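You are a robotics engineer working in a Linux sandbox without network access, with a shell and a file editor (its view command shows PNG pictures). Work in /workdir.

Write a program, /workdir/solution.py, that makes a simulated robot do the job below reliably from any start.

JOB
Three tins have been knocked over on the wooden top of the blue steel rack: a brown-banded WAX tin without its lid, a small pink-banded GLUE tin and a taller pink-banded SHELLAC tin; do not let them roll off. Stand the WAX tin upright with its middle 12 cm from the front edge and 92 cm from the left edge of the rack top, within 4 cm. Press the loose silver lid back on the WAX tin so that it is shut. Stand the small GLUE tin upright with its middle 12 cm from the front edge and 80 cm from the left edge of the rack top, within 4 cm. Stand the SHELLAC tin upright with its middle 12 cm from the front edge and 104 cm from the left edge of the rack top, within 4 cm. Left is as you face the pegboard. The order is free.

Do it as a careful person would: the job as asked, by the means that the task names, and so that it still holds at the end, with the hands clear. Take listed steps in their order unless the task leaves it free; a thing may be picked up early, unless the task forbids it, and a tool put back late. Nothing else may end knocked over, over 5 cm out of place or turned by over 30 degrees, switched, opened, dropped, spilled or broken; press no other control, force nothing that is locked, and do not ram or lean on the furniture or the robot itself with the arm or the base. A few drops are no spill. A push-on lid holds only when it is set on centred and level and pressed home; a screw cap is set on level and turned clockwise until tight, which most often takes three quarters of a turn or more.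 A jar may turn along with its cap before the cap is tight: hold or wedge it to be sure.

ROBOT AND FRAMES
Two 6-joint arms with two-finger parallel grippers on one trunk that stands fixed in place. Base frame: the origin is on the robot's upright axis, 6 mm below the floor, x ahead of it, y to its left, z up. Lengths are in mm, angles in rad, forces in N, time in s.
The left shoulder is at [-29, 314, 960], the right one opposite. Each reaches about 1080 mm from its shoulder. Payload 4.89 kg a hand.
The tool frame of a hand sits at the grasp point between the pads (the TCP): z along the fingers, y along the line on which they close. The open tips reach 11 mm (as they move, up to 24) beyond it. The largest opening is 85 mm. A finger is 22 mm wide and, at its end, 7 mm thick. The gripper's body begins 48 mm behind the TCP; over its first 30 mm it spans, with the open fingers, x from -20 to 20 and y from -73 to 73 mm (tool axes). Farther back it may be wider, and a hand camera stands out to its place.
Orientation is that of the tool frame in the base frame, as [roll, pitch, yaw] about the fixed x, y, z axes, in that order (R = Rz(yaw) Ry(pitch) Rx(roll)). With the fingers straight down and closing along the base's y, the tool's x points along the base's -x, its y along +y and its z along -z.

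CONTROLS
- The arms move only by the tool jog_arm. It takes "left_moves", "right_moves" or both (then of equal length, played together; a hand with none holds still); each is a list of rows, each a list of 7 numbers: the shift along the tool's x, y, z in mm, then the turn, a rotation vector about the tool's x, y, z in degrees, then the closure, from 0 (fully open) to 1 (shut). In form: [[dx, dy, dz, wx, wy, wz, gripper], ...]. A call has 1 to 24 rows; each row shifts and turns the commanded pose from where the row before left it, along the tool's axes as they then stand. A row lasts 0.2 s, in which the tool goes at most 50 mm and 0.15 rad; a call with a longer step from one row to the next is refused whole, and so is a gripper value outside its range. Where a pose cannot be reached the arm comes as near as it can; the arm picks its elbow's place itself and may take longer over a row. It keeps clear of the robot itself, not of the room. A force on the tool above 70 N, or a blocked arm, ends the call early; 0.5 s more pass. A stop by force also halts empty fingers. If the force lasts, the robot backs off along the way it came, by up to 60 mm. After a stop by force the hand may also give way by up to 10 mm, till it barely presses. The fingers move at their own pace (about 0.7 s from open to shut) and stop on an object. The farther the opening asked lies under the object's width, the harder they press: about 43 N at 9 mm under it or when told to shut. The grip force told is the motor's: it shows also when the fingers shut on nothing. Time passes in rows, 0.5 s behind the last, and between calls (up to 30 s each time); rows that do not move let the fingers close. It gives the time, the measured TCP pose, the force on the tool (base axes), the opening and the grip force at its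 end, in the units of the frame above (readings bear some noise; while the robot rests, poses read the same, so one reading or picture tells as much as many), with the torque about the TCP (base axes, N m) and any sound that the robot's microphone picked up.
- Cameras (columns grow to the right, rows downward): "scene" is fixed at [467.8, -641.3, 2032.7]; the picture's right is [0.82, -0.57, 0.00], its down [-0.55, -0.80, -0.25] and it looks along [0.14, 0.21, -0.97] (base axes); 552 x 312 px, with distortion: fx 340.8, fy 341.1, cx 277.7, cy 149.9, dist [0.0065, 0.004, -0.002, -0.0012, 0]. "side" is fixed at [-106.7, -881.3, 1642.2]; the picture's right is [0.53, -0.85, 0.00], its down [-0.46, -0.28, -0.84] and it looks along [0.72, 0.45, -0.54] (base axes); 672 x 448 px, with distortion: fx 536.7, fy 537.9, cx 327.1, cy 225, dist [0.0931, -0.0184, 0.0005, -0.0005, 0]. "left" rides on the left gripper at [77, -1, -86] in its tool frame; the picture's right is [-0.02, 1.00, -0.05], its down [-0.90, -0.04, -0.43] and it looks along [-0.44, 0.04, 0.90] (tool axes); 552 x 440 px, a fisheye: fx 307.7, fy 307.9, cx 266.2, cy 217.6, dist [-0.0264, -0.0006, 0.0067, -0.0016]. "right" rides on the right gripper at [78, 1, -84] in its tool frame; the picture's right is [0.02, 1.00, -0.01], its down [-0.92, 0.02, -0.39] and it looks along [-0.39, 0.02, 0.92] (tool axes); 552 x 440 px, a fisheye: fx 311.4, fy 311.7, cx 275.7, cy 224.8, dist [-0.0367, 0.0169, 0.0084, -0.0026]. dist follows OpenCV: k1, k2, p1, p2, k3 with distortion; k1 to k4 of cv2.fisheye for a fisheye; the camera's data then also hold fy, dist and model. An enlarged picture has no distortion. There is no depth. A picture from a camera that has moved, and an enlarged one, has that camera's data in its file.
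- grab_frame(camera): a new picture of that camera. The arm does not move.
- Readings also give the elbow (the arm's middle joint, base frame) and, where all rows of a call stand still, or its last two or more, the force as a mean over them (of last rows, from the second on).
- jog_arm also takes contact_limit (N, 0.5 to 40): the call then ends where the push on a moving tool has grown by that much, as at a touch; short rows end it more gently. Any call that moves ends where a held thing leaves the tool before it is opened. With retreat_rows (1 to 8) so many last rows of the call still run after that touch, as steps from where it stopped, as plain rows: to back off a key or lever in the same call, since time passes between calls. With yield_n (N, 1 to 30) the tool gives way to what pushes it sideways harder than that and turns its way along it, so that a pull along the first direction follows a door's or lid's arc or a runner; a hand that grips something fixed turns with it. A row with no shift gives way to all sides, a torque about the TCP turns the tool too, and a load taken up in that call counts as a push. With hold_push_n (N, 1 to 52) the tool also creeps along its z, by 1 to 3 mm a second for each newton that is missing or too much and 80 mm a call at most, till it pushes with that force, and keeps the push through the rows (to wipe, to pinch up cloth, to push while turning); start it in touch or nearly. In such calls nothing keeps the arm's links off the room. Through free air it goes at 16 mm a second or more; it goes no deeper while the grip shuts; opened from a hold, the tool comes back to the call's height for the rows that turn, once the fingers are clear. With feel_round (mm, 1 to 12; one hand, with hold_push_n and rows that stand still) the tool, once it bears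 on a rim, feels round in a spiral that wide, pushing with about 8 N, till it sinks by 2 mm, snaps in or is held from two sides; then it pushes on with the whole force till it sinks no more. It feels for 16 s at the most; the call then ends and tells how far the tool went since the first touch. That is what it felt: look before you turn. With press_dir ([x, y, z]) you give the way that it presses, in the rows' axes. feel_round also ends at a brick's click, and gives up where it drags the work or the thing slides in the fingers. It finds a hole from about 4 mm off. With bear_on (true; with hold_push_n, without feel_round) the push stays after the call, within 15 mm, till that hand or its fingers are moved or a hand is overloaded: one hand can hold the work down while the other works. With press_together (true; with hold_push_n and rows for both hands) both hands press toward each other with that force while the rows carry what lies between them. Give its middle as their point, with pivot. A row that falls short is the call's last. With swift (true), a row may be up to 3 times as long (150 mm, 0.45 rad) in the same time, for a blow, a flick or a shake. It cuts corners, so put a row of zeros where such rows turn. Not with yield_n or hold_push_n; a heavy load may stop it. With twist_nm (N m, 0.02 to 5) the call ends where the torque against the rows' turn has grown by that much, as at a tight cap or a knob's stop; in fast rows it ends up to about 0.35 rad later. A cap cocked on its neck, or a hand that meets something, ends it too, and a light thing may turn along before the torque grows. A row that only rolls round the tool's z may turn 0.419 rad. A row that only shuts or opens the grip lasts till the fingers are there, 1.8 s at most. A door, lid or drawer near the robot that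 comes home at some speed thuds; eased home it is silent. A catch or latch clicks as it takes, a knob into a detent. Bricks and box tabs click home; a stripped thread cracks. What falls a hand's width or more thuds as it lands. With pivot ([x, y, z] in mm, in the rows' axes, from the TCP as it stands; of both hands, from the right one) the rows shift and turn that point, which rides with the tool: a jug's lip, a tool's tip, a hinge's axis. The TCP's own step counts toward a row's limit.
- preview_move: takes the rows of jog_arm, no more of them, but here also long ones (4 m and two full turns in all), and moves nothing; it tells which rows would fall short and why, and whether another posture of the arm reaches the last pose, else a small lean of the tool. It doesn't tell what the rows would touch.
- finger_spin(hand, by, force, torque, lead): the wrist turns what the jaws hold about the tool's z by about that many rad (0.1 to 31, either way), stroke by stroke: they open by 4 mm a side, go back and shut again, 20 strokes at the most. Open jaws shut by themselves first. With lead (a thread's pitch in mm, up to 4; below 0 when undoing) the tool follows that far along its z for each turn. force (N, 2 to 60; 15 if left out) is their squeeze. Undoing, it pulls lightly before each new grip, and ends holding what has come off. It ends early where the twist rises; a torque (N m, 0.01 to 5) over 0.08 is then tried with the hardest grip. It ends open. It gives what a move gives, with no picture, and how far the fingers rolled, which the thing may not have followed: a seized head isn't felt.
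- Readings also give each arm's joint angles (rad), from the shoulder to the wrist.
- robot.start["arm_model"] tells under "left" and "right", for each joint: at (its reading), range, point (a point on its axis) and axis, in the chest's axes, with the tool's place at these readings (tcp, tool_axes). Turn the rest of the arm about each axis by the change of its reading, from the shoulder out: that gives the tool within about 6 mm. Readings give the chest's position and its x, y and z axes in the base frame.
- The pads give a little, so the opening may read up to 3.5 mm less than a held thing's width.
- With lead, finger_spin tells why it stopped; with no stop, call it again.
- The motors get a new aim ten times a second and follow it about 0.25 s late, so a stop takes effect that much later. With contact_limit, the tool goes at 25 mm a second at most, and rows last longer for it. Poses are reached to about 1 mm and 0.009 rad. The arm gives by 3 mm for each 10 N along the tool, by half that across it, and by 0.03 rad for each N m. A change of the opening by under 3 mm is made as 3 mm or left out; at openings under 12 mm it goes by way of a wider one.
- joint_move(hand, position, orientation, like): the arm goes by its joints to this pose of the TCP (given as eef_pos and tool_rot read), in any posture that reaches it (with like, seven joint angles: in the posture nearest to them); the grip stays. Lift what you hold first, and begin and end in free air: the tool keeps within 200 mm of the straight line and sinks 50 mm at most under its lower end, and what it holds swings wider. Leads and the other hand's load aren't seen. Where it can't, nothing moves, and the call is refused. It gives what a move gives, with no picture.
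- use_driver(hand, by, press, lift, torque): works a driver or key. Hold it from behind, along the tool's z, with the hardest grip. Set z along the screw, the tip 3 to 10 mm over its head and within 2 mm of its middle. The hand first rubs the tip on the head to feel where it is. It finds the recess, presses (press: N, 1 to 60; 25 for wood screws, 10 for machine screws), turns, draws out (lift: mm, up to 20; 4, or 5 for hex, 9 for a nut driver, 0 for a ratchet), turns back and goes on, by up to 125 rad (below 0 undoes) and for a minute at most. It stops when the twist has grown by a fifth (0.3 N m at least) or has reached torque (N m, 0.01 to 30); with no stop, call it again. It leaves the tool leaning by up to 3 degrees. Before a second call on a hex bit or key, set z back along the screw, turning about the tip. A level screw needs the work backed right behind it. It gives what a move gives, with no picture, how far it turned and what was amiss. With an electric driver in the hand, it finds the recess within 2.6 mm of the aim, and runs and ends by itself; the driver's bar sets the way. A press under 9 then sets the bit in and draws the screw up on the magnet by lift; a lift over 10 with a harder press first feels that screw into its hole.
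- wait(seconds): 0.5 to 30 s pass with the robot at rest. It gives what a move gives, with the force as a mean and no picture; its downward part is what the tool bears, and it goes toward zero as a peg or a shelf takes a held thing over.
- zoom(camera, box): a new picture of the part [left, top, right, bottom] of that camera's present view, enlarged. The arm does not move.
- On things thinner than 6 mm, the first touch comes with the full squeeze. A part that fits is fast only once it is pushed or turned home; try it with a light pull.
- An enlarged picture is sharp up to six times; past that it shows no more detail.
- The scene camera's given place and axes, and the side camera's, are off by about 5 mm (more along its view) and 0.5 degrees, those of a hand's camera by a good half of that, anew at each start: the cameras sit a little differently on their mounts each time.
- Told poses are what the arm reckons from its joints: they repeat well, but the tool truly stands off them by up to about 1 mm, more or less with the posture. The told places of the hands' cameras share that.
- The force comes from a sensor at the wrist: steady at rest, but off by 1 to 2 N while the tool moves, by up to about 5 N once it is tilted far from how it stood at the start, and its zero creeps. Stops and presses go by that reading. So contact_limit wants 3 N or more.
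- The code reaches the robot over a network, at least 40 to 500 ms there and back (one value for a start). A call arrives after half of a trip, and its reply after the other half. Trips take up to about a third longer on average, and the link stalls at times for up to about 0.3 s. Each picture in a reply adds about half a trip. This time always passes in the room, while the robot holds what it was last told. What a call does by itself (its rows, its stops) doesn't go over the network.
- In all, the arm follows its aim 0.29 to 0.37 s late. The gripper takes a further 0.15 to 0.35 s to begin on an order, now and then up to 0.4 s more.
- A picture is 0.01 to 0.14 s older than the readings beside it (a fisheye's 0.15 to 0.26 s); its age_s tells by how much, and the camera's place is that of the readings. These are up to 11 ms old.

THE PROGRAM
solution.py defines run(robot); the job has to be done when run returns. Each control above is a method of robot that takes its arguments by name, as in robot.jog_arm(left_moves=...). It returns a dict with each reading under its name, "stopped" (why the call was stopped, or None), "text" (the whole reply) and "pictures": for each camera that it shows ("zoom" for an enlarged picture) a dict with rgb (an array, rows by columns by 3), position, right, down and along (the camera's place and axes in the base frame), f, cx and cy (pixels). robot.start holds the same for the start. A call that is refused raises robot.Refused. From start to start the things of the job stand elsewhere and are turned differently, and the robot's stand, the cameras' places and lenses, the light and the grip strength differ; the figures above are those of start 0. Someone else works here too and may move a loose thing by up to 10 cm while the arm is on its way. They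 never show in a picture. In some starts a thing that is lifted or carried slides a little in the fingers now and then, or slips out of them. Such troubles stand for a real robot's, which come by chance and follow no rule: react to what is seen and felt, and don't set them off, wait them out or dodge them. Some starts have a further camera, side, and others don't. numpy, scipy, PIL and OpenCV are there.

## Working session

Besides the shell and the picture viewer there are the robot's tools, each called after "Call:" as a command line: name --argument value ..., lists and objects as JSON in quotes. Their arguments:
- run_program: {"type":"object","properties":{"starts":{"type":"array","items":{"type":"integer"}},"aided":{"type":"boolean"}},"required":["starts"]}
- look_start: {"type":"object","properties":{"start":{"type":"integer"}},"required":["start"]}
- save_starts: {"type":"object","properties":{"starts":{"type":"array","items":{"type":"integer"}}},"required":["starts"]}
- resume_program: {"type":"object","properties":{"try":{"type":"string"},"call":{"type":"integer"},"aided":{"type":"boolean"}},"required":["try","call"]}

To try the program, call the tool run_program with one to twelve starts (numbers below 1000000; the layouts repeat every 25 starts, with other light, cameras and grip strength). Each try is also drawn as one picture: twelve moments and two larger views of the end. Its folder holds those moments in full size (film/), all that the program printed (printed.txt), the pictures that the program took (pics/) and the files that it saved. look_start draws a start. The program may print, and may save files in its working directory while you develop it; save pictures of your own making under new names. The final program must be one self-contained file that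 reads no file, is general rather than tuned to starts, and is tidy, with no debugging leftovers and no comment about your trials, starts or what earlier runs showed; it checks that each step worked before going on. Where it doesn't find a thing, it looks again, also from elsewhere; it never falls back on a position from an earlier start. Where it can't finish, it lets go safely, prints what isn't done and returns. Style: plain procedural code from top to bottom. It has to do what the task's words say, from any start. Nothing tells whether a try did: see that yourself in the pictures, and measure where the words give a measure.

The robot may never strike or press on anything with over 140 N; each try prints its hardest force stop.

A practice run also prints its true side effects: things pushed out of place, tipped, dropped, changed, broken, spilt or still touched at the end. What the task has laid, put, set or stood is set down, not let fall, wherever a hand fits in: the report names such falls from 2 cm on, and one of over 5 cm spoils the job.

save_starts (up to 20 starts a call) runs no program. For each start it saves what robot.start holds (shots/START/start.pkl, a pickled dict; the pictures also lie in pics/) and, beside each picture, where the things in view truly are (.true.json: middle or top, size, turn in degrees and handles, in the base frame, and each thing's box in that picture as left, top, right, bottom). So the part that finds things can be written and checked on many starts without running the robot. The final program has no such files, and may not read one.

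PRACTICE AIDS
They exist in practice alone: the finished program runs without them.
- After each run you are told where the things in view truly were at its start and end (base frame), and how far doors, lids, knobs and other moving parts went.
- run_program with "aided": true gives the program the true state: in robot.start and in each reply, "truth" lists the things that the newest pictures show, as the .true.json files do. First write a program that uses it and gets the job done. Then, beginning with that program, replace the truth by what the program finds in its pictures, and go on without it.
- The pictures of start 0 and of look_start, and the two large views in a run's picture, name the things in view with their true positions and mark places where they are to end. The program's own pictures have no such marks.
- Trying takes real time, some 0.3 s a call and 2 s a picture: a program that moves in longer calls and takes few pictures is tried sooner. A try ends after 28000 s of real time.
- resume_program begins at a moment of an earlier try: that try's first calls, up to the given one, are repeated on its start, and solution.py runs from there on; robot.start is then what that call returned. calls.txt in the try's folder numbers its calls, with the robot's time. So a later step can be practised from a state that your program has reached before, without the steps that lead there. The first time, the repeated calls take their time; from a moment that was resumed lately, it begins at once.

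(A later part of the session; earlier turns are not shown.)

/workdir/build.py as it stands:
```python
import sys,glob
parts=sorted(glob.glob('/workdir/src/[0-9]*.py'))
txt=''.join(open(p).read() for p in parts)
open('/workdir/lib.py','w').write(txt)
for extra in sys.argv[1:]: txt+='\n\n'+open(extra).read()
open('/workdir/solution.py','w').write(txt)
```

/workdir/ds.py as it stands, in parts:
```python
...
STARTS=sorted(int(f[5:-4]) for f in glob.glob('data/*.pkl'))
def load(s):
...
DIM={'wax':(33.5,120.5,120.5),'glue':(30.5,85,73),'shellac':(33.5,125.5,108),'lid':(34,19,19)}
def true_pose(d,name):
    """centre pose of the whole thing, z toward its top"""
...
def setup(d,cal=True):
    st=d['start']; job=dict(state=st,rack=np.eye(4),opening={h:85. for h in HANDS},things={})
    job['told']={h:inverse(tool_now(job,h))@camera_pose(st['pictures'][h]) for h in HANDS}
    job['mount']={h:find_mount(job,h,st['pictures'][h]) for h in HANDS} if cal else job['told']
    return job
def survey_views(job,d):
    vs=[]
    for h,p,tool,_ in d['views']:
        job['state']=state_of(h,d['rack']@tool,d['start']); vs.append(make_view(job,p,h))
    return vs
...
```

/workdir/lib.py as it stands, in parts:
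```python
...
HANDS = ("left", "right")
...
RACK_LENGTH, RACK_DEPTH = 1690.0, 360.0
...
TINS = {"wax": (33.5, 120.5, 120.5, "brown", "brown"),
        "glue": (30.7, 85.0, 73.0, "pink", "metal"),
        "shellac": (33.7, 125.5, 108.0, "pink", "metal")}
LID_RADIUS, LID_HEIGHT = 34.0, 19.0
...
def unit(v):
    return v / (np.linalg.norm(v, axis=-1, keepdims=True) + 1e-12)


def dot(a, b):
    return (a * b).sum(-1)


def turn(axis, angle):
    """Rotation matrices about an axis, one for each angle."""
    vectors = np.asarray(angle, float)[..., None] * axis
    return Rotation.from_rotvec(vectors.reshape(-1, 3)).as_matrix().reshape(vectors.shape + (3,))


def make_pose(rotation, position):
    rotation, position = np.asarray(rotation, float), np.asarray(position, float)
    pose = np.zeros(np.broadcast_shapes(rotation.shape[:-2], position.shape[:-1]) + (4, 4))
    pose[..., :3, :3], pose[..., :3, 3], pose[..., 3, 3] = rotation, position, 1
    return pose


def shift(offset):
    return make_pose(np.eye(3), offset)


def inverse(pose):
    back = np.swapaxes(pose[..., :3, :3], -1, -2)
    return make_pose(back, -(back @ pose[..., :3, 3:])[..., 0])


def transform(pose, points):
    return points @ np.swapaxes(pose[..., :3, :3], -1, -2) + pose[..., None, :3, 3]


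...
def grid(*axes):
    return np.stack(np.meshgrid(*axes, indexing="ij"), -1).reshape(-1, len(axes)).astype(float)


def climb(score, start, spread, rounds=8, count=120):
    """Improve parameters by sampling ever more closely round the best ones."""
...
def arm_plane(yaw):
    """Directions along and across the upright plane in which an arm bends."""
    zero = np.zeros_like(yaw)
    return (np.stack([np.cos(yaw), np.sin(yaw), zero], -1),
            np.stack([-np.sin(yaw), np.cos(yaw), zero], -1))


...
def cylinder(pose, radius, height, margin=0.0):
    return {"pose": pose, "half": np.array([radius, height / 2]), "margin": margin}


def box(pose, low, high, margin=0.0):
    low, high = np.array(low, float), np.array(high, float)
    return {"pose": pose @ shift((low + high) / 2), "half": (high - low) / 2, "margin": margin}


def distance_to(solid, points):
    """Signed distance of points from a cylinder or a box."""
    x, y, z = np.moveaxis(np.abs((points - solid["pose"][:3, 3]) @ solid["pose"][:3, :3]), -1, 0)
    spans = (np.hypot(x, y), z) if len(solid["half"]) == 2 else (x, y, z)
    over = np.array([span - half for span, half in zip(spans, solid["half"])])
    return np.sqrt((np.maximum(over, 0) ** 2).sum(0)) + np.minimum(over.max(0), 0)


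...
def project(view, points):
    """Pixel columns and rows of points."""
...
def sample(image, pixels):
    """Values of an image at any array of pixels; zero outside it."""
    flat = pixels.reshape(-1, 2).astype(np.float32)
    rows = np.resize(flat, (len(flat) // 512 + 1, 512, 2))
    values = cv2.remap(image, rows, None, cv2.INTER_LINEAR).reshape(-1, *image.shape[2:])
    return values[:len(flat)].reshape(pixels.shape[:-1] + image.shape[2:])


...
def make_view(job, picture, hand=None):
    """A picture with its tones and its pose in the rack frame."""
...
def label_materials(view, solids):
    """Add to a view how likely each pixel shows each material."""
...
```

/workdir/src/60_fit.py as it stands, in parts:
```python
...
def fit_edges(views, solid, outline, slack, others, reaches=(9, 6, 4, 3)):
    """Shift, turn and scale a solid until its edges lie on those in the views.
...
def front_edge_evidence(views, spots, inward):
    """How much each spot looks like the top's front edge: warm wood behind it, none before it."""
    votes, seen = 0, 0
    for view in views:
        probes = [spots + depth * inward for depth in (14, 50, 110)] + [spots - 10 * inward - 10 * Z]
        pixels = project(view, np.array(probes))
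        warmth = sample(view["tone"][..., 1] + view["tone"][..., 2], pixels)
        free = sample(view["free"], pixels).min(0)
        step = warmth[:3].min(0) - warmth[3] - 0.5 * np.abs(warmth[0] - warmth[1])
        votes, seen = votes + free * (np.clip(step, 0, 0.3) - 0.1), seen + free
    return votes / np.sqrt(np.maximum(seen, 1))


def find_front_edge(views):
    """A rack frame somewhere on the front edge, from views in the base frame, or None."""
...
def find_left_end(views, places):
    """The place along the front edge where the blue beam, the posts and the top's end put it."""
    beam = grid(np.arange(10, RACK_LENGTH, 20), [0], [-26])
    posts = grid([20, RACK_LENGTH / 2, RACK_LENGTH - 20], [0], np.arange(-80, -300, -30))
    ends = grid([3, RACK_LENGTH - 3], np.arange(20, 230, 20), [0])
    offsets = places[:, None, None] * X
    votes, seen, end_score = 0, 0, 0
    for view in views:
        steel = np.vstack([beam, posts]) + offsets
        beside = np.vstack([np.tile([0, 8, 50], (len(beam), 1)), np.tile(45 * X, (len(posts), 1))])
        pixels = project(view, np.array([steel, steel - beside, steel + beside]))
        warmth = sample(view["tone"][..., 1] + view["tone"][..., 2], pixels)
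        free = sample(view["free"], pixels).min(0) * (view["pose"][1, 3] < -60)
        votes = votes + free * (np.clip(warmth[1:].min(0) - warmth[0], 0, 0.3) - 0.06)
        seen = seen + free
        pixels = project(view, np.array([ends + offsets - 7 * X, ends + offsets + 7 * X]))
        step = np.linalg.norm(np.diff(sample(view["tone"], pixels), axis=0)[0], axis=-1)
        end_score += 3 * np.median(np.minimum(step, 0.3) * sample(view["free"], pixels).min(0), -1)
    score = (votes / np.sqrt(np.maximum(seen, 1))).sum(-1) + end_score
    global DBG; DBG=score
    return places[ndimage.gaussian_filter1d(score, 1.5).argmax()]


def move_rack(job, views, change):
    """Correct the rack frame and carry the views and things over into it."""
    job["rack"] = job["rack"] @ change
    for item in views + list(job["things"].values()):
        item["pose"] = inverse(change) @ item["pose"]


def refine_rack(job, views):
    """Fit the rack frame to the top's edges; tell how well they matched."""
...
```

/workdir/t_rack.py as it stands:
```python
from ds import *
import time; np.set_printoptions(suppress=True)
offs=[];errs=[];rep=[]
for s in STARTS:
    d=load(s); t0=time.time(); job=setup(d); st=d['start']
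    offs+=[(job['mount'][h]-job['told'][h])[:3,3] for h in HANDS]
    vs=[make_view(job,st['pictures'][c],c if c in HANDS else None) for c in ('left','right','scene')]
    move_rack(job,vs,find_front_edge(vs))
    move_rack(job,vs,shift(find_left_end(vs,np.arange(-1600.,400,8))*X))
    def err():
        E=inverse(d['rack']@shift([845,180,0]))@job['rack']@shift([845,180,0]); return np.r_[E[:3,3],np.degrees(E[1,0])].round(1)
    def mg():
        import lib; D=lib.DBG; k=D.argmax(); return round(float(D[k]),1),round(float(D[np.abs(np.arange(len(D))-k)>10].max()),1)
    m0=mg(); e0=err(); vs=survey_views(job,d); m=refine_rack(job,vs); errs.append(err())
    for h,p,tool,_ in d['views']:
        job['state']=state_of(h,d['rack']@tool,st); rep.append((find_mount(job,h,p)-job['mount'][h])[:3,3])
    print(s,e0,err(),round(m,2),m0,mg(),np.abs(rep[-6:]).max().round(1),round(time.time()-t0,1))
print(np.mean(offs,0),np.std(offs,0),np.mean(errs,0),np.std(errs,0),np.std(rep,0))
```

View /tmp/a.png

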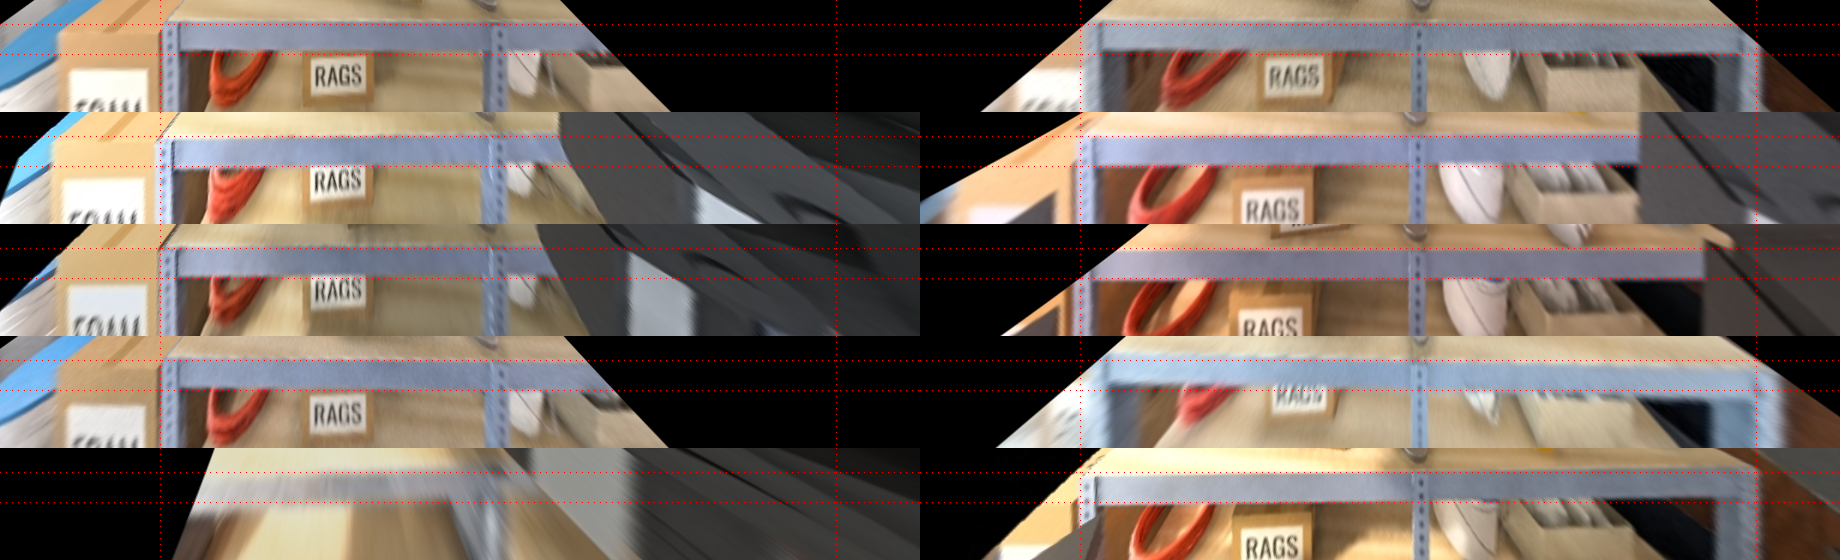

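```bash
cd /workdir; python3 - <<'E'
s=open('src/60_fit.py').read()
s=s.replace("[0], [-26])","[0], [-36])").replace("[0, 8, 50]","[0, 14, 65]").replace("np.arange(-80, -300, -30)","np.arange(-100, -300, -25)").replace("45 * X","55 * X")
s=s.replace("""    score = (votes / np.sqrt(np.maximum(seen, 1))).sum(-1) + end_score
""","""    score = (votes / np.sqrt(np.maximum(seen, 1))).sum(-1) + end_score
    score += 0.3 * front_edge_evidence(views, beam * X + offsets, Y).sum(-1)
""").replace("0, 0.3) - 0.06)","0, 0.3) - 0.1)")
open('src/60_fit.py','w').write(s)
E
cat > src/70_find.py <<'E'


# ---------------------------------------------------------------- finding the things

def side_patch(radius, low, high, rings):
    """Points on a band round a cylinder, in rows of place, normal and area."""
    angles, levels = grid(np.linspace(0, 2 * np.pi, 12, endpoint=False), (np.arange(rings) + 0.5) / rings).T
    out = arm_plane(angles + levels)[0]
    area = np.full(len(out), 2 * np.pi * radius * (high - low) / len(out))
    return np.column_stack([radius * out + np.outer(low + levels * (high - low), Z), out, area])


def end_patch(radius, z):
    index = np.arange(14)
    places = radius * np.sqrt((index + 0.5) / 14)[:, None] * arm_plane(2.4 * index)[0] + z * Z
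    return np.column_stack([places, np.tile(np.sign(z) * Z, (14, 1)), np.full(14, np.pi * radius ** 2 / 14)])


def appearance(name, lidded=False):
    """A tin or the lid: its solid, and its surface as patches with the materials that they show."""
    if name == "lid":
        half, rings = LID_HEIGHT / 2, ()
        radius = LID_RADIUS
        patches = [(np.vstack([end_patch(radius, half), side_patch(radius, -half, half, 1)]), "metal")]
    else:
        radius, height, body, band, top = TINS[name]
        if lidded and name == "wax":
            height, top = height + LID_HEIGHT, "metal"
        half = height / 2
        rings = tuple(body * np.array([0.08, 0.41, 0.92]) - half)
        patches = [(side_patch(radius, rings[0], rings[1], 3), band),
                   (side_patch(radius, rings[1], rings[2], 3), "paper"),
                   (np.vstack([side_patch(radius, rings[2], half, 1), end_patch(radius, -half)]), "metal"),
                   (end_patch(radius, half), top)]
    return dict(cylinder(np.eye(4), radius, 2 * half), rings=rings), patches


def evidence_maps(view, explained):
    """For each material, how much each pixel speaks for it; nothing where a found thing shows."""
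    shows = view["is"]
    weight = view["free"].copy()
    for solid in explained:
        weight *= 1 - silhouette(view, solid)
    against = 0.6 * shows["wood"] + 0.4 * shows["carton"] + 0.4
    for_it = {"metal": shows["metal"] + 0.8 * shows["paper"], "pink": shows["pink"] + 0.15 * shows["paper"],
              "paper": shows["paper"] + 0.8 * shows["metal"] + 0.4 * shows["blue"],
              "brown": shows["brown"] + 0.3 * shows["carton"], "yellow": shows["yellow"]}
    maps = {name: weight * (1.4 * value - against) for name, value in for_it.items()}
    on_top = silhouette(view, box(np.eye(4), [0, 0, -1], [RACK_LENGTH, RACK_DEPTH - 10, 0]))
    maps["carton"] = weight * (on_top * shows["carton"] - shows["wood"] - shows["blue"] - 0.15)
    maps["around"] = weight * -(shows["metal"] + shows["paper"])
    return maps


def silhouette(view, solid):
    """1 where a solid shows in a view."""
    half = solid["half"]
    if len(half) == 2:
        angles, levels = grid(np.linspace(0, 2 * np.pi, 24), (-1, 1)).T
        pieces = [half[0] * arm_plane(angles)[0] + np.outer(levels * half[1], Z)]
    else:
        cuts = np.linspace(-1, 1, int(half[0] / 30) + 2)
        pieces = [grid(pair, (-1, 0, 1), (-1, 1)) * half for pair in zip(cuts, cuts[1:])]
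    mask = np.zeros_like(view["free"])
    for piece in pieces:
        cv2.fillConvexPoly(mask, cv2.convexHull(np.int32(project(view, transform(solid["pose"], piece)))), 1)
    return mask


def surface_evidence(views, maps, patches, poses):
    """How much of a surface's area in sight (mm2) agrees with the views, and that whole area.

    The poses may also stretch the surface. Both results are means over the views, nearer ones first.
    """
    stretch = np.linalg.norm(poses[:, :3, :3], axis=1)
    agreeing, whole, weights = 0, 0, 1e-3
    for view, evidence in zip(views, maps):
        to_eye = view["pose"][:3, 3] - poses[:, :3, 3]
        weight = sample(view["free"], project(view, poses[:, :3, 3])) * np.minimum(1, 2.5e5 / dot(to_eye, to_eye))
        if not weight.any():
            continue
        local_eye = (unit(to_eye)[:, None] @ poses[:, :3, :3])[:, 0] / stretch ** 2 * stretch.prod(-1)[:, None]
        for patch, material in patches:
            area = np.maximum(local_eye @ patch[:, 3:6].T, 0) * patch[:, 6] * weight[:, None]
            agreeing = agreeing + dot(area, sample(evidence[material], project(view, transform(poses, patch[:, :3]))))
            whole = whole + area.sum(-1) * (material != "around")
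        weights = weights + weight
    return agreeing / (weights + 0.3) + np.zeros(len(poses)), whole / (weights + 0.3) + np.ones(len(poses))


def find_carton(views, explained):
    maps = [evidence_maps(view, explained) for view in views]
    cells = grid(*[np.linspace(-0.875, 0.875, 8)] * 2)
    faces = []
    for axis, side in ((2, 1), (0, -1), (0, 1), (1, -1), (1, 1)):
        spots = cells if axis == 2 else cells[::3]
        faces.append(np.column_stack([np.insert(spots, axis, side, 1), np.insert(0 * spots, axis, side, 1),
                                      np.full(len(spots), 4 / len(spots))]))

    def poses(values):
        halves = np.clip(values[:, 3:], [85, 68, 38], [115, 92, 53])
        return make_pose(turn(Z, values[:, 2]) * halves[:, None], np.column_stack([values[:, :2], halves[:, 2]]))

    def score(values):
        return surface_evidence(views, maps, [(np.vstack(faces), "carton")], poses(values))[0]

    tries = grid(np.arange(100, RACK_LENGTH - 80, 25), np.arange(60, 280, 25), (-0.8, -0.4, 0, 0.4, 0.8), [100], [80], [45])
    best, area = climb(score, tries[score(tries).argmax()], [15, 15, 0.2, 8, 8, 3], rounds=10)
    if area < 4000:
        return None
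    pose = poses(best[None])[0]
    half = np.linalg.norm(pose[:3, :3], axis=0)
    return box(make_pose(turn(Z, best[2]), pose[:3, 3]), -half, half, 2)


def find_candles(views, explained):
    patches = [(np.vstack([side_patch(1, -1, 1, 6), end_patch(1, 1)]), "yellow")]

    def poses(values):
        halves = np.clip(values[:, [2, 2, 3]], [35, 35, 38], [46, 46, 75])
        return make_pose(np.eye(3) * halves[:, None], np.column_stack([values[:, :2], halves[:, 2]]))

    def score(values):
        """What a candle there would add, less twice what speaks against it."""
        return (surface_evidence(views, maps, patches, poses(values))[0]
                + 2 * surface_evidence(views, doubts, patches, poses(values))[0])

    candles = []
    tries = grid(np.arange(40, RACK_LENGTH, 20), np.arange(30, 330, 20), [40], (45, 65))
    while len(candles) < 5:
        maps = [evidence_maps(view, explained + candles) for view in views]
        doubts = [{"yellow": np.minimum(evidence["yellow"], 0)} for evidence in maps]
        best, area = climb(score, tries[score(tries).argmax()], [12, 12, 2, 8])
        if area < 1000:
            break
        pose = poses(best[None])[0]
        candles.append(cylinder(shift(pose[:3, 3]), pose[0, 0], 2 * pose[2, 2], 3))
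    return candles


def resting_poses(solid, values):
    """Poses of a cylinder from rows of x, y, heading, lean (0 upright) and the height it rests on."""
    x, y, heading, lean, floor = values.T
    radius, half = solid["half"]
    z = floor + radius * np.abs(np.sin(lean)) + half * np.abs(np.cos(lean))
    return make_pose(turn(Z, heading) @ turn(Y, lean), np.column_stack([x, y, z]))


def search_thing(views, maps, name, lidded, carton, others):
    """The likeliest place of a tin or the lid, standing or lying on the top or on the carton."""
    solid, patches = appearance(name, lidded)
    stances = [(0, 0)]
    if name == "lid":
        ring = side_patch(LID_RADIUS + 14, -LID_HEIGHT / 2, 0, 2)
        ring[:, 3:6] = Z
        patches = patches + [(ring, "around")]
    else:
        stances += [(0, np.pi)] + [(heading, np.pi / 2) for heading in np.arange(16) * np.pi / 8]
    spots = grid(np.arange(20, RACK_LENGTH, 12), np.arange(4, RACK_DEPTH - 30, 12), [0])
    if carton:
        spots[distance_to(carton, spots + 30 * Z) < 0, 2] = 2 * carton["half"][2]
    middles = spots + min(solid["half"]) * Z
    bare = sum(sample(view["is"]["wood"] + view["is"]["yellow"], project(view, middles)) for view in views)
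    spots = spots[bare < 0.45 * sum(sample(view["free"], project(view, middles)) for view in views)]
    tries = np.array([(x, y, *stance, floor) for x, y, floor in spots for stance in stances])
    if len(tries) == 0:
        return dict(solid, area=0.0, share=0.0)

    def score(values):
        poses = resting_poses(solid, values)
        area = surface_evidence(views, maps, patches, poses)[0]
        for other in others:
            area -= 100 * np.maximum(0, min(solid["half"]) - 8 - distance_to(other, poses[:, :3, 3]))
        return area

    scores = score(tries)
    seeds = [tries[tries[:, 3] == lean][scores[tries[:, 3] == lean].argmax()] for lean in np.unique(tries[:, 3])]
    best, area = max((climb(score, seed, [7, 7, 0.2, 0, 3 * (seed[4] > 0)], 5, 80) for seed in seeds),
                     key=lambda result: result[1])
    pose = resting_poses(solid, best[None])
    return dict(solid, pose=pose[0], area=area, share=area / surface_evidence(views, maps, patches, pose)[1][0])


def is_upright(solid):
    return solid["pose"][2, 2] > 0.95


def is_lying(solid):
    return abs(solid["pose"][2, 2]) < 0.5


def underside(solid):
    upward = abs(solid["pose"][2, 2])
    return solid["pose"][2, 3] - solid["half"] @ [np.sqrt(max(0.0, 1 - upward ** 2)), upward]


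def refit(views, solid, others, height_slack=0.0):
    """Fit a resting tin or lid to the edges in the views."""
    slack = [25, 25, height_slack, 0, 0, 0.3 * is_lying(solid), 0, 0]
    return fit_edges(views, solid, cylinder_outline, slack, others)


def find_things(views, lidded):
    """Everything on the rack top, by name."""
    for view in views:
        label_materials(view, [])
    carton = find_carton(views, [])
    things, wanted = {}, list(TINS) + ([] if lidded else ["lid"])
    while wanted:
        maps = [evidence_maps(view, things.values()) for view in views]
        others = list(things.values()) + ([carton] if carton else [])
        found = {name: search_thing(views, maps, name, lidded, carton, others)
                 for name in wanted if name != "lid" or len(wanted) == 1}
        name = max(found, key=lambda key: found[key]["area"])
        wanted.remove(name)
        if found[name]["share"] > 0.2:
            things[name] = found[name]
    for number, candle in enumerate(find_candles(views, list(things.values()))):
        things[f"candle {number}"] = candle
    if carton:
        slack = [12, 12, 0, 0, 0, 0.15, 0.08, 0.08, 0.08]
        things["carton"] = fit_edges(views, carton, box_outline, slack, list(things.values()), (14, 9, 6, 4))
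    for name, solid in things.items():
        others = [other for other in things.values() if other is not solid]
        if name.startswith("candle"):
            things[name] = fit_edges(views, solid, cylinder_outline, [12, 12, 0, 0, 0, 0, 0.08, 0.12], others)
        elif name != "carton":
            things[name] = refit(views, solid, others, 8)
    return things
E
python3 build.py; python3 t_rack.py | awk '{print}' | cut -c1-110 | tail -26; cat > t_find.py <<'E'
from ds import *
import time,sys
def locate(d):
    job=setup(d); st=d['start']
    vs=[make_view(job,st['pictures'][c],c if c in HANDS else None) for c in ('left','right','scene')]
    move_rack(job,vs,find_front_edge(vs)); move_rack(job,vs,shift(find_left_end(vs,np.arange(-1600.,400,8))*X))
    vs=survey_views(job,d); refine_rack(job,vs); return job,vs
def draw(v,things):
    im=v['rgb'][:,:,::-1].copy()
    for n,s in things.items():
        eye=transform(inverse(s['pose']),v['pose'][None,:3,3])[0]
        e=(cylinder_outline if len(s['half'])==2 else box_outline)(s,eye)
        for q in project(v,transform(s['pose'],e[:,:3])): cv2.circle(im,tuple(np.int32(q*8)),6,(0,255,0),-1,cv2.LINE_AA,3)
    return im[::-1,::-1]
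if __name__=='__main__':
  for s in [int(a) for a in sys.argv[1:]] or STARTS:
    d=load(s); job,vs=locate(d); t0=time.time(); th=find_things(vs,False); M=inverse(d['rack'])@job['rack']
    job['things']=th; job['state']=d['start']; pickle.dump(job,open(f'/tmp/job{s}.pkl','wb'))
    o=f"{s:2d} {time.time()-t0:.0f}s "
    for n in DIM:
        if n not in th: o+=f'{n} MISSING '; continue
        P=M@th[n]['pose']; Q=true_pose(d,n); e=(P-Q)[:3,3]
        o+=f"{n[0]} {np.hypot(*e[:2]):.1f},{e[2]:.1f},{np.degrees(np.arccos(min(1,P[:3,2]@Q[:3,2]))):.0f}° {th[n]['share']:.2f}/{th[n]['match']:.2f} | "
    c=th.get('carton'); t=d['T']['wicks box']
    if c: P=M@c['pose']; o+=f"box {np.linalg.norm(P[:3,3]-t['c']):.0f} {np.int32(2*c['half']-t['size'])} {np.degrees(np.arctan2(P[1,0],P[0,0]))-t['ryaw']:.0f}° "
    cs=[v for k,v in th.items() if 'candle' in k]; o+=f'n{len(cs)}'
    for k,t in d['T'].items():
        if 'candle' in k:
            c=min(cs,key=lambda c:np.linalg.norm((M@c['pose'])[:3,3]-t['c'])); o+=f" {np.linalg.norm((M@c['pose'])[:3,3]-t['c']):.0f}"
    print(o,flush=True)
E
python3 t_find.py
```

```text
0 [ 1.1 14.7 -6.   0.1] [ 1.9  1.2 -1.9 -0.1] 0.98 (18.5, 13.3) (19.4, 14.4) 0.4 0.6
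1 [5.  8.  7.  0.9] [-0.5 -0.9 -4.   0.4] 0.94 (15.5, 12.5) (17.0, 12.8) 0.3 0.5
2 [0.8 3.4 6.  0.4] [-2.4 -2.5  0.9  0.5] 0.83 (17.6, 15.5) (22.5, 19.2) 1.3 0.5
3 [ 0.2 -1.7 -4.  -0.7] [-3.8  0.9 -0.9 -0. ] 0.9 (11.1, 9.4) (13.7, 13.4) 0.9 0.5
4 [-5.1 -0.8 10.   0.1] [-3.   0.3 -2.2  0.8] 0.82 (17.4, 15.1) (25.2, 22.5) 0.5 0.7
5 [7.5 7.4 9.  0.8] [1.9 0.6 4.1 0.6] 0.83 (13.0, 10.9) (19.8, 16.7) 0.5 0.5
6 [1.  6.2 0.  0.7] [ 1.  -0.7 -1.7 -0.1] 0.85 (23.9, 18.8) (21.9, 17.6) 0.3 0.5
7 [ 5.2  0.5 -2.  -0.3] [-2.1 -1.  -3.1 -0.5] 0.89 (24.0, 18.3) (24.3, 20.8) 0.3 0.5
8 [0.5 9.6 7.  0.2] [ 0.  -0.1 -1.9  0.2] 0.93 (24.6, 17.5) (19.2, 15.6) 0.7 0.6
9 [ 0.3  4.8 -5.   0.3] [-3.1 -0.7 -4.   0.2] 0.94 (22.4, 15.5) (19.6, 15.7) 0.7 0.5
10 [-19.1  -0.7  -2.   -0.5] [ 2.5  0.9  1.  -0. ] 0.92 (18.7, 16.5) (19.6, 17.6) 0.7 0.5
11 [ 0.2 12.   2.   0.2] [-0.3 -0.  -1.6  0. ] 0.88 (20.9, 15.1) (15.7, 12.0) 0.4 0.5
12 [5.  7.  6.  0.4] [ 3.   0.9 -0.4  0.1] 0.91 (22.0, 17.1) (27.1, 22.1) 0.2 0.6
13 [ 1.7 -2.6  3.  -0.9] [ 0.8 -0.3 -4.8 -0.4] 0.94 (21.6, 17.4) (25.7, 22.5) 0.4 0.5
14 [ 2.8 -6.4 -5.   0.1] [-2.9 -1.2 -3.7 -0. ] 0.97 (23.6, 19.9) (18.4, 15.8) 0.4 0.5
15 [ 2.9 10.7  1.   0.3] [-2.2 -0.3 -1.9  0.1] 0.9 (16.8, 11.8) (21.1, 16.9) 0.8 0.5
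16 [-0.3  7.7 -9.  -0.7] [-1.1 -0.9 -2.8 -0.5] 0.97 (26.0, 19.3) (26.8, 21.7) 0.6 0.6
17 [ 7.4  7.7 -8.   1. ] [ 1.9 -0.3 -0.9  0.3] 0.94 (20.7, 14.6) (18.0, 15.2) 0.5 0.5
18 [-3.3  6.2  2.  -0.5] [-3.6 -1.3 -3.2 -0.1] 0.93 (9.0, 5.5) (23.6, 19.9) 0.8 0.6
19 [-2.1  9.7 -5.  -0.8] [-0.6 -0.9 -2.5 -0.4] 0.91 (23.2, 18.4) (21.1, 17.0) 0.6 0.5
21 [-5.1  6.  -3.  -0.2] [ 5.  -1.9  0.4 -0.2] 0.89 (19.2, 14.4) (22.3, 19.5) 0.5 0.6
22 [-2.5 -3.5  1.  -0.1] [ 0.3 -0.7 -2.  -0.2] 0.87 (23.6, 18.0) (24.3, 21.3) 0.5 0.5
23 [-8.2  0.7  3.   0.1] [-3.3 -0.8 -1.5  0.6] 0.96 (21.9, 15.2) (27.7, 22.7) 0.6 0.5
24 [ 3.1 -6.6 -6.  -0.3] [ 2.2 -1.2 -4.9 -0.1] 0.92 (19.7, 16.2) (17.8, 14.8) 0.3 0.5
45 [ 3.  10.9 -1.   0.4] [-0.6 -0.1 -3.2 -0.1] 0.9 (12.7, 10.5) (19.0, 16.7) 0.7 0.5
[ 0.01696917 -0.34297807  0.23294505] [2.0997482  1.68731694 3.252429  ] [-0.36  -0.44  -1.868  0.044] [2.3409
 0 4s w 1.4,3.0,0° 0.62/0.76 | g 0.8,2.8,0° 0.76/0.86 | s 2.1,-1.2,4° 0.72/0.86 | l 1.6,0.2,0° 0.75/0.95 | box 3 [-2 -8  2] 1° n3 1 3
 1 4s w 1.2,-0.4,0° 0.60/0.77 | g 1.5,0.3,0° 0.76/0.86 | s 3.5,2.4,0° 0.75/0.79 | l 2.8,-2.6,0° 0.74/0.93 | box 4 [ 0 -2  1] -0° n3 4 4
 2 5s w 2.3,-2.5,2° 0.65/0.74 | g 4.2,1.1,0° 0.71/0.81 | s 3.6,0.1,0° 0.56/0.75 | l 1.4,-1.0,0° 0.74/0.76 | box 3 [ 2 -1 -5] -1° n3 1 6
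 3 4s w 638.9,-93.8,180° 0.55/0.18 | g 2.2,-0.4,0° 0.70/0.85 | s 2.9,-0.7,0° 0.59/0.84 | l 1.1,-2.4,0° 0.67/0.91 | box 3 [-1 -1 -1] 0° n3 3
 4 5s w 1.3,0.8,0° 0.47/0.76 | g 4.0,3.3,0° 0.74/0.81 | s 3.5,1.8,0° 0.57/0.74 | l 3.9,0.8,0° 0.58/0.77 | box 5 [ 1  0 -1] 1° n3 3 3 5
 5 6s w 1039.7,-117.7,90° 0.45/0.42 | g 1.4,0.9,0° 0.63/0.87 | s 4.7,2.1,0° 0.51/0.87 | l 2.5,1.0,0° 0.62/0.91 | box 7 [-10  -6  -7] 2° n3 4 5
 6 5s w 0.5,1.1,0° 0.43/0.75 | g 2.0,-1.5,0° 0.77/0.84 | s 2.3,0.7,0° 0.66/0.85 | l 4.2,-2.4,0° 0.66/0.84 | box 6 [-15  -5   0] 1° n3 3
 7 4s w 2.2,1.8,0° 0.58/0.77 | g 2.1,0.2,0° 0.78/0.86 | s 0.6,-1.6,0° 0.74/0.78 | l 3.0,-1.9,0° 0.77/0.89 | box 3 [-1 -2  1] -0° n3 3 4
 8 5s w 0.6,2.3,0° 0.56/0.78 | g 0.2,1.1,0° 0.74/0.88 | s 0.8,0.6,0° 0.64/0.82 | l 1.0,0.4,0° 0.68/0.88 | box 1 [-1 -5  2] -1° n3 3 1
 9 6s w 1.4,-0.3,0° 0.56/0.87 | g 0.9,-0.5,0° 0.80/0.89 | s 2.0,-1.4,0° 0.66/0.85 | l 2.1,-1.1,0° 0.72/0.94 | box 9 [-11 -12   1] 1° n3 8 3
10 5s w 0.5,3.5,0° 0.51/0.85 | g 0.4,2.0,0° 0.78/0.88 | s 1.8,1.7,0° 0.61/0.84 | l 0.7,0.7,0° 0.81/0.92 | box 15 [-30  -8   0] 1° n3 1 1
11 4s w 1.8,2.9,0° 0.57/0.74 | g 1.8,1.8,0° 0.75/0.79 | s 1.7,0.3,1° 0.84/0.86 | l 1.6,-0.8,0° 0.76/0.84 | box 7 [ -6 -11   0] 1° n4 2
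12 4s w 2.9,5.1,0° 0.49/0.73 | g 1.7,1.9,0° 0.81/0.86 | s 0.8,1.2,2° 0.85/0.82 | l 3.1,0.0,0° 0.77/0.91 | box 6 [-15 -10   0] 0° n3 1
13 4s w 3.5,-2.3,2° 0.59/0.80 | g 2.2,-1.5,2° 0.53/0.93 | s 2.2,-0.0,0° 0.70/0.87 | l 3.0,-1.9,0° 0.74/0.92 | box 3 [ 0 -1  2] 0° n3 3 5
14 4s w 1.6,-2.9,1° 0.66/0.76 | g 2.1,-2.1,0° 0.65/0.89 | s 2.3,0.2,0° 0.66/0.80 | l 2.5,-2.1,0° 0.70/0.96 | box 4 [-1 -2  0] 0° n3 4 4
15 4s w 2.1,2.8,0° 0.68/0.77 | g 1.2,5.7,0° 0.60/0.83 | s 2.0,-0.9,0° 0.73/0.82 | l 1.2,2.3,0° 0.78/0.94 | box 5 [-9  1 -2] 1° n3 4
16 4s w 1.9,0.6,0° 0.47/0.80 | g 2.2,1.8,0° 0.58/0.80 | s 2.7,1.4,0° 0.72/0.83 | l 2.4,-0.1,0° 0.72/0.92 | box 16 [ -1 -35   1] -0° n3 3 3
17 6s w 285.2,-96.5,180° 0.47/0.19 | g 327.3,-99.6,0° 0.30/0.27 | s 2.7,3.3,0° 0.66/0.81 | l 2.9,0.7,0° 0.58/0.94 | n3 2 3
18 4s w 0.6,-1.5,0° 0.53/0.82 | g 3.4,-3.9,1° 0.87/0.91 | s 1.8,-3.2,0° 0.31/0.81 | l 2.7,-1.7,0° 0.70/0.76 | box 5 [ -1 -10   0] -1° n3 3 4
19 4s w 1.3,-3.9,1° 0.58/0.81 | g 1.8,-3.2,0° 0.85/0.91 | s 1.9,-0.5,0° 0.70/0.86 | l 1.3,-1.5,0° 0.76/0.91 | box 5 [ 0 -6  0] -0° n3 3 2
21 4s w 4.0,2.9,1° 0.73/0.74 | g 2.6,3.3,0° 0.57/0.82 | s 2.4,-1.8,0° 0.64/0.76 | l 3.2,3.3,0° 0.75/0.81 | box 4 [-1 -2  1] 0° n3 2 3
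22 4s w 1.4,-5.2,0° 0.35/0.67 | g 13.8,-15.6,0° 0.43/0.51 | s 3.4,2.8,0° 0.66/0.79 | l 4.2,-2.3,0° 0.73/0.87 | box 26 [-40   3 -24] 1° n3 3
23 4s w 3.3,4.3,0° 0.53/0.75 | g 2.6,1.0,0° 0.83/0.76 | s 1.2,0.5,0° 0.75/0.73 | l 2.9,2.3,0° 0.73/0.88 | box 13 [ -6 -30  -1] 0° n3 1 1
24 4s w 3.9,1.8,0° 0.54/0.78 | g 4.0,1.6,0° 0.78/0.86 | s 2.3,2.0,0° 0.54/0.79 | l 5.0,-0.6,0° 0.68/0.91 | box 5 [-3 -3  4] 0° n3 3 4
45 7s w 619.2,-119.3,90° 0.65/0.24 | g 335.2,-105.8,90° 0.56/0.17 | s 1000.7,-32.8,90° 0.58/0.17 | l 2.0,-0.4,0° 0.73/0.90 | n3 4
```

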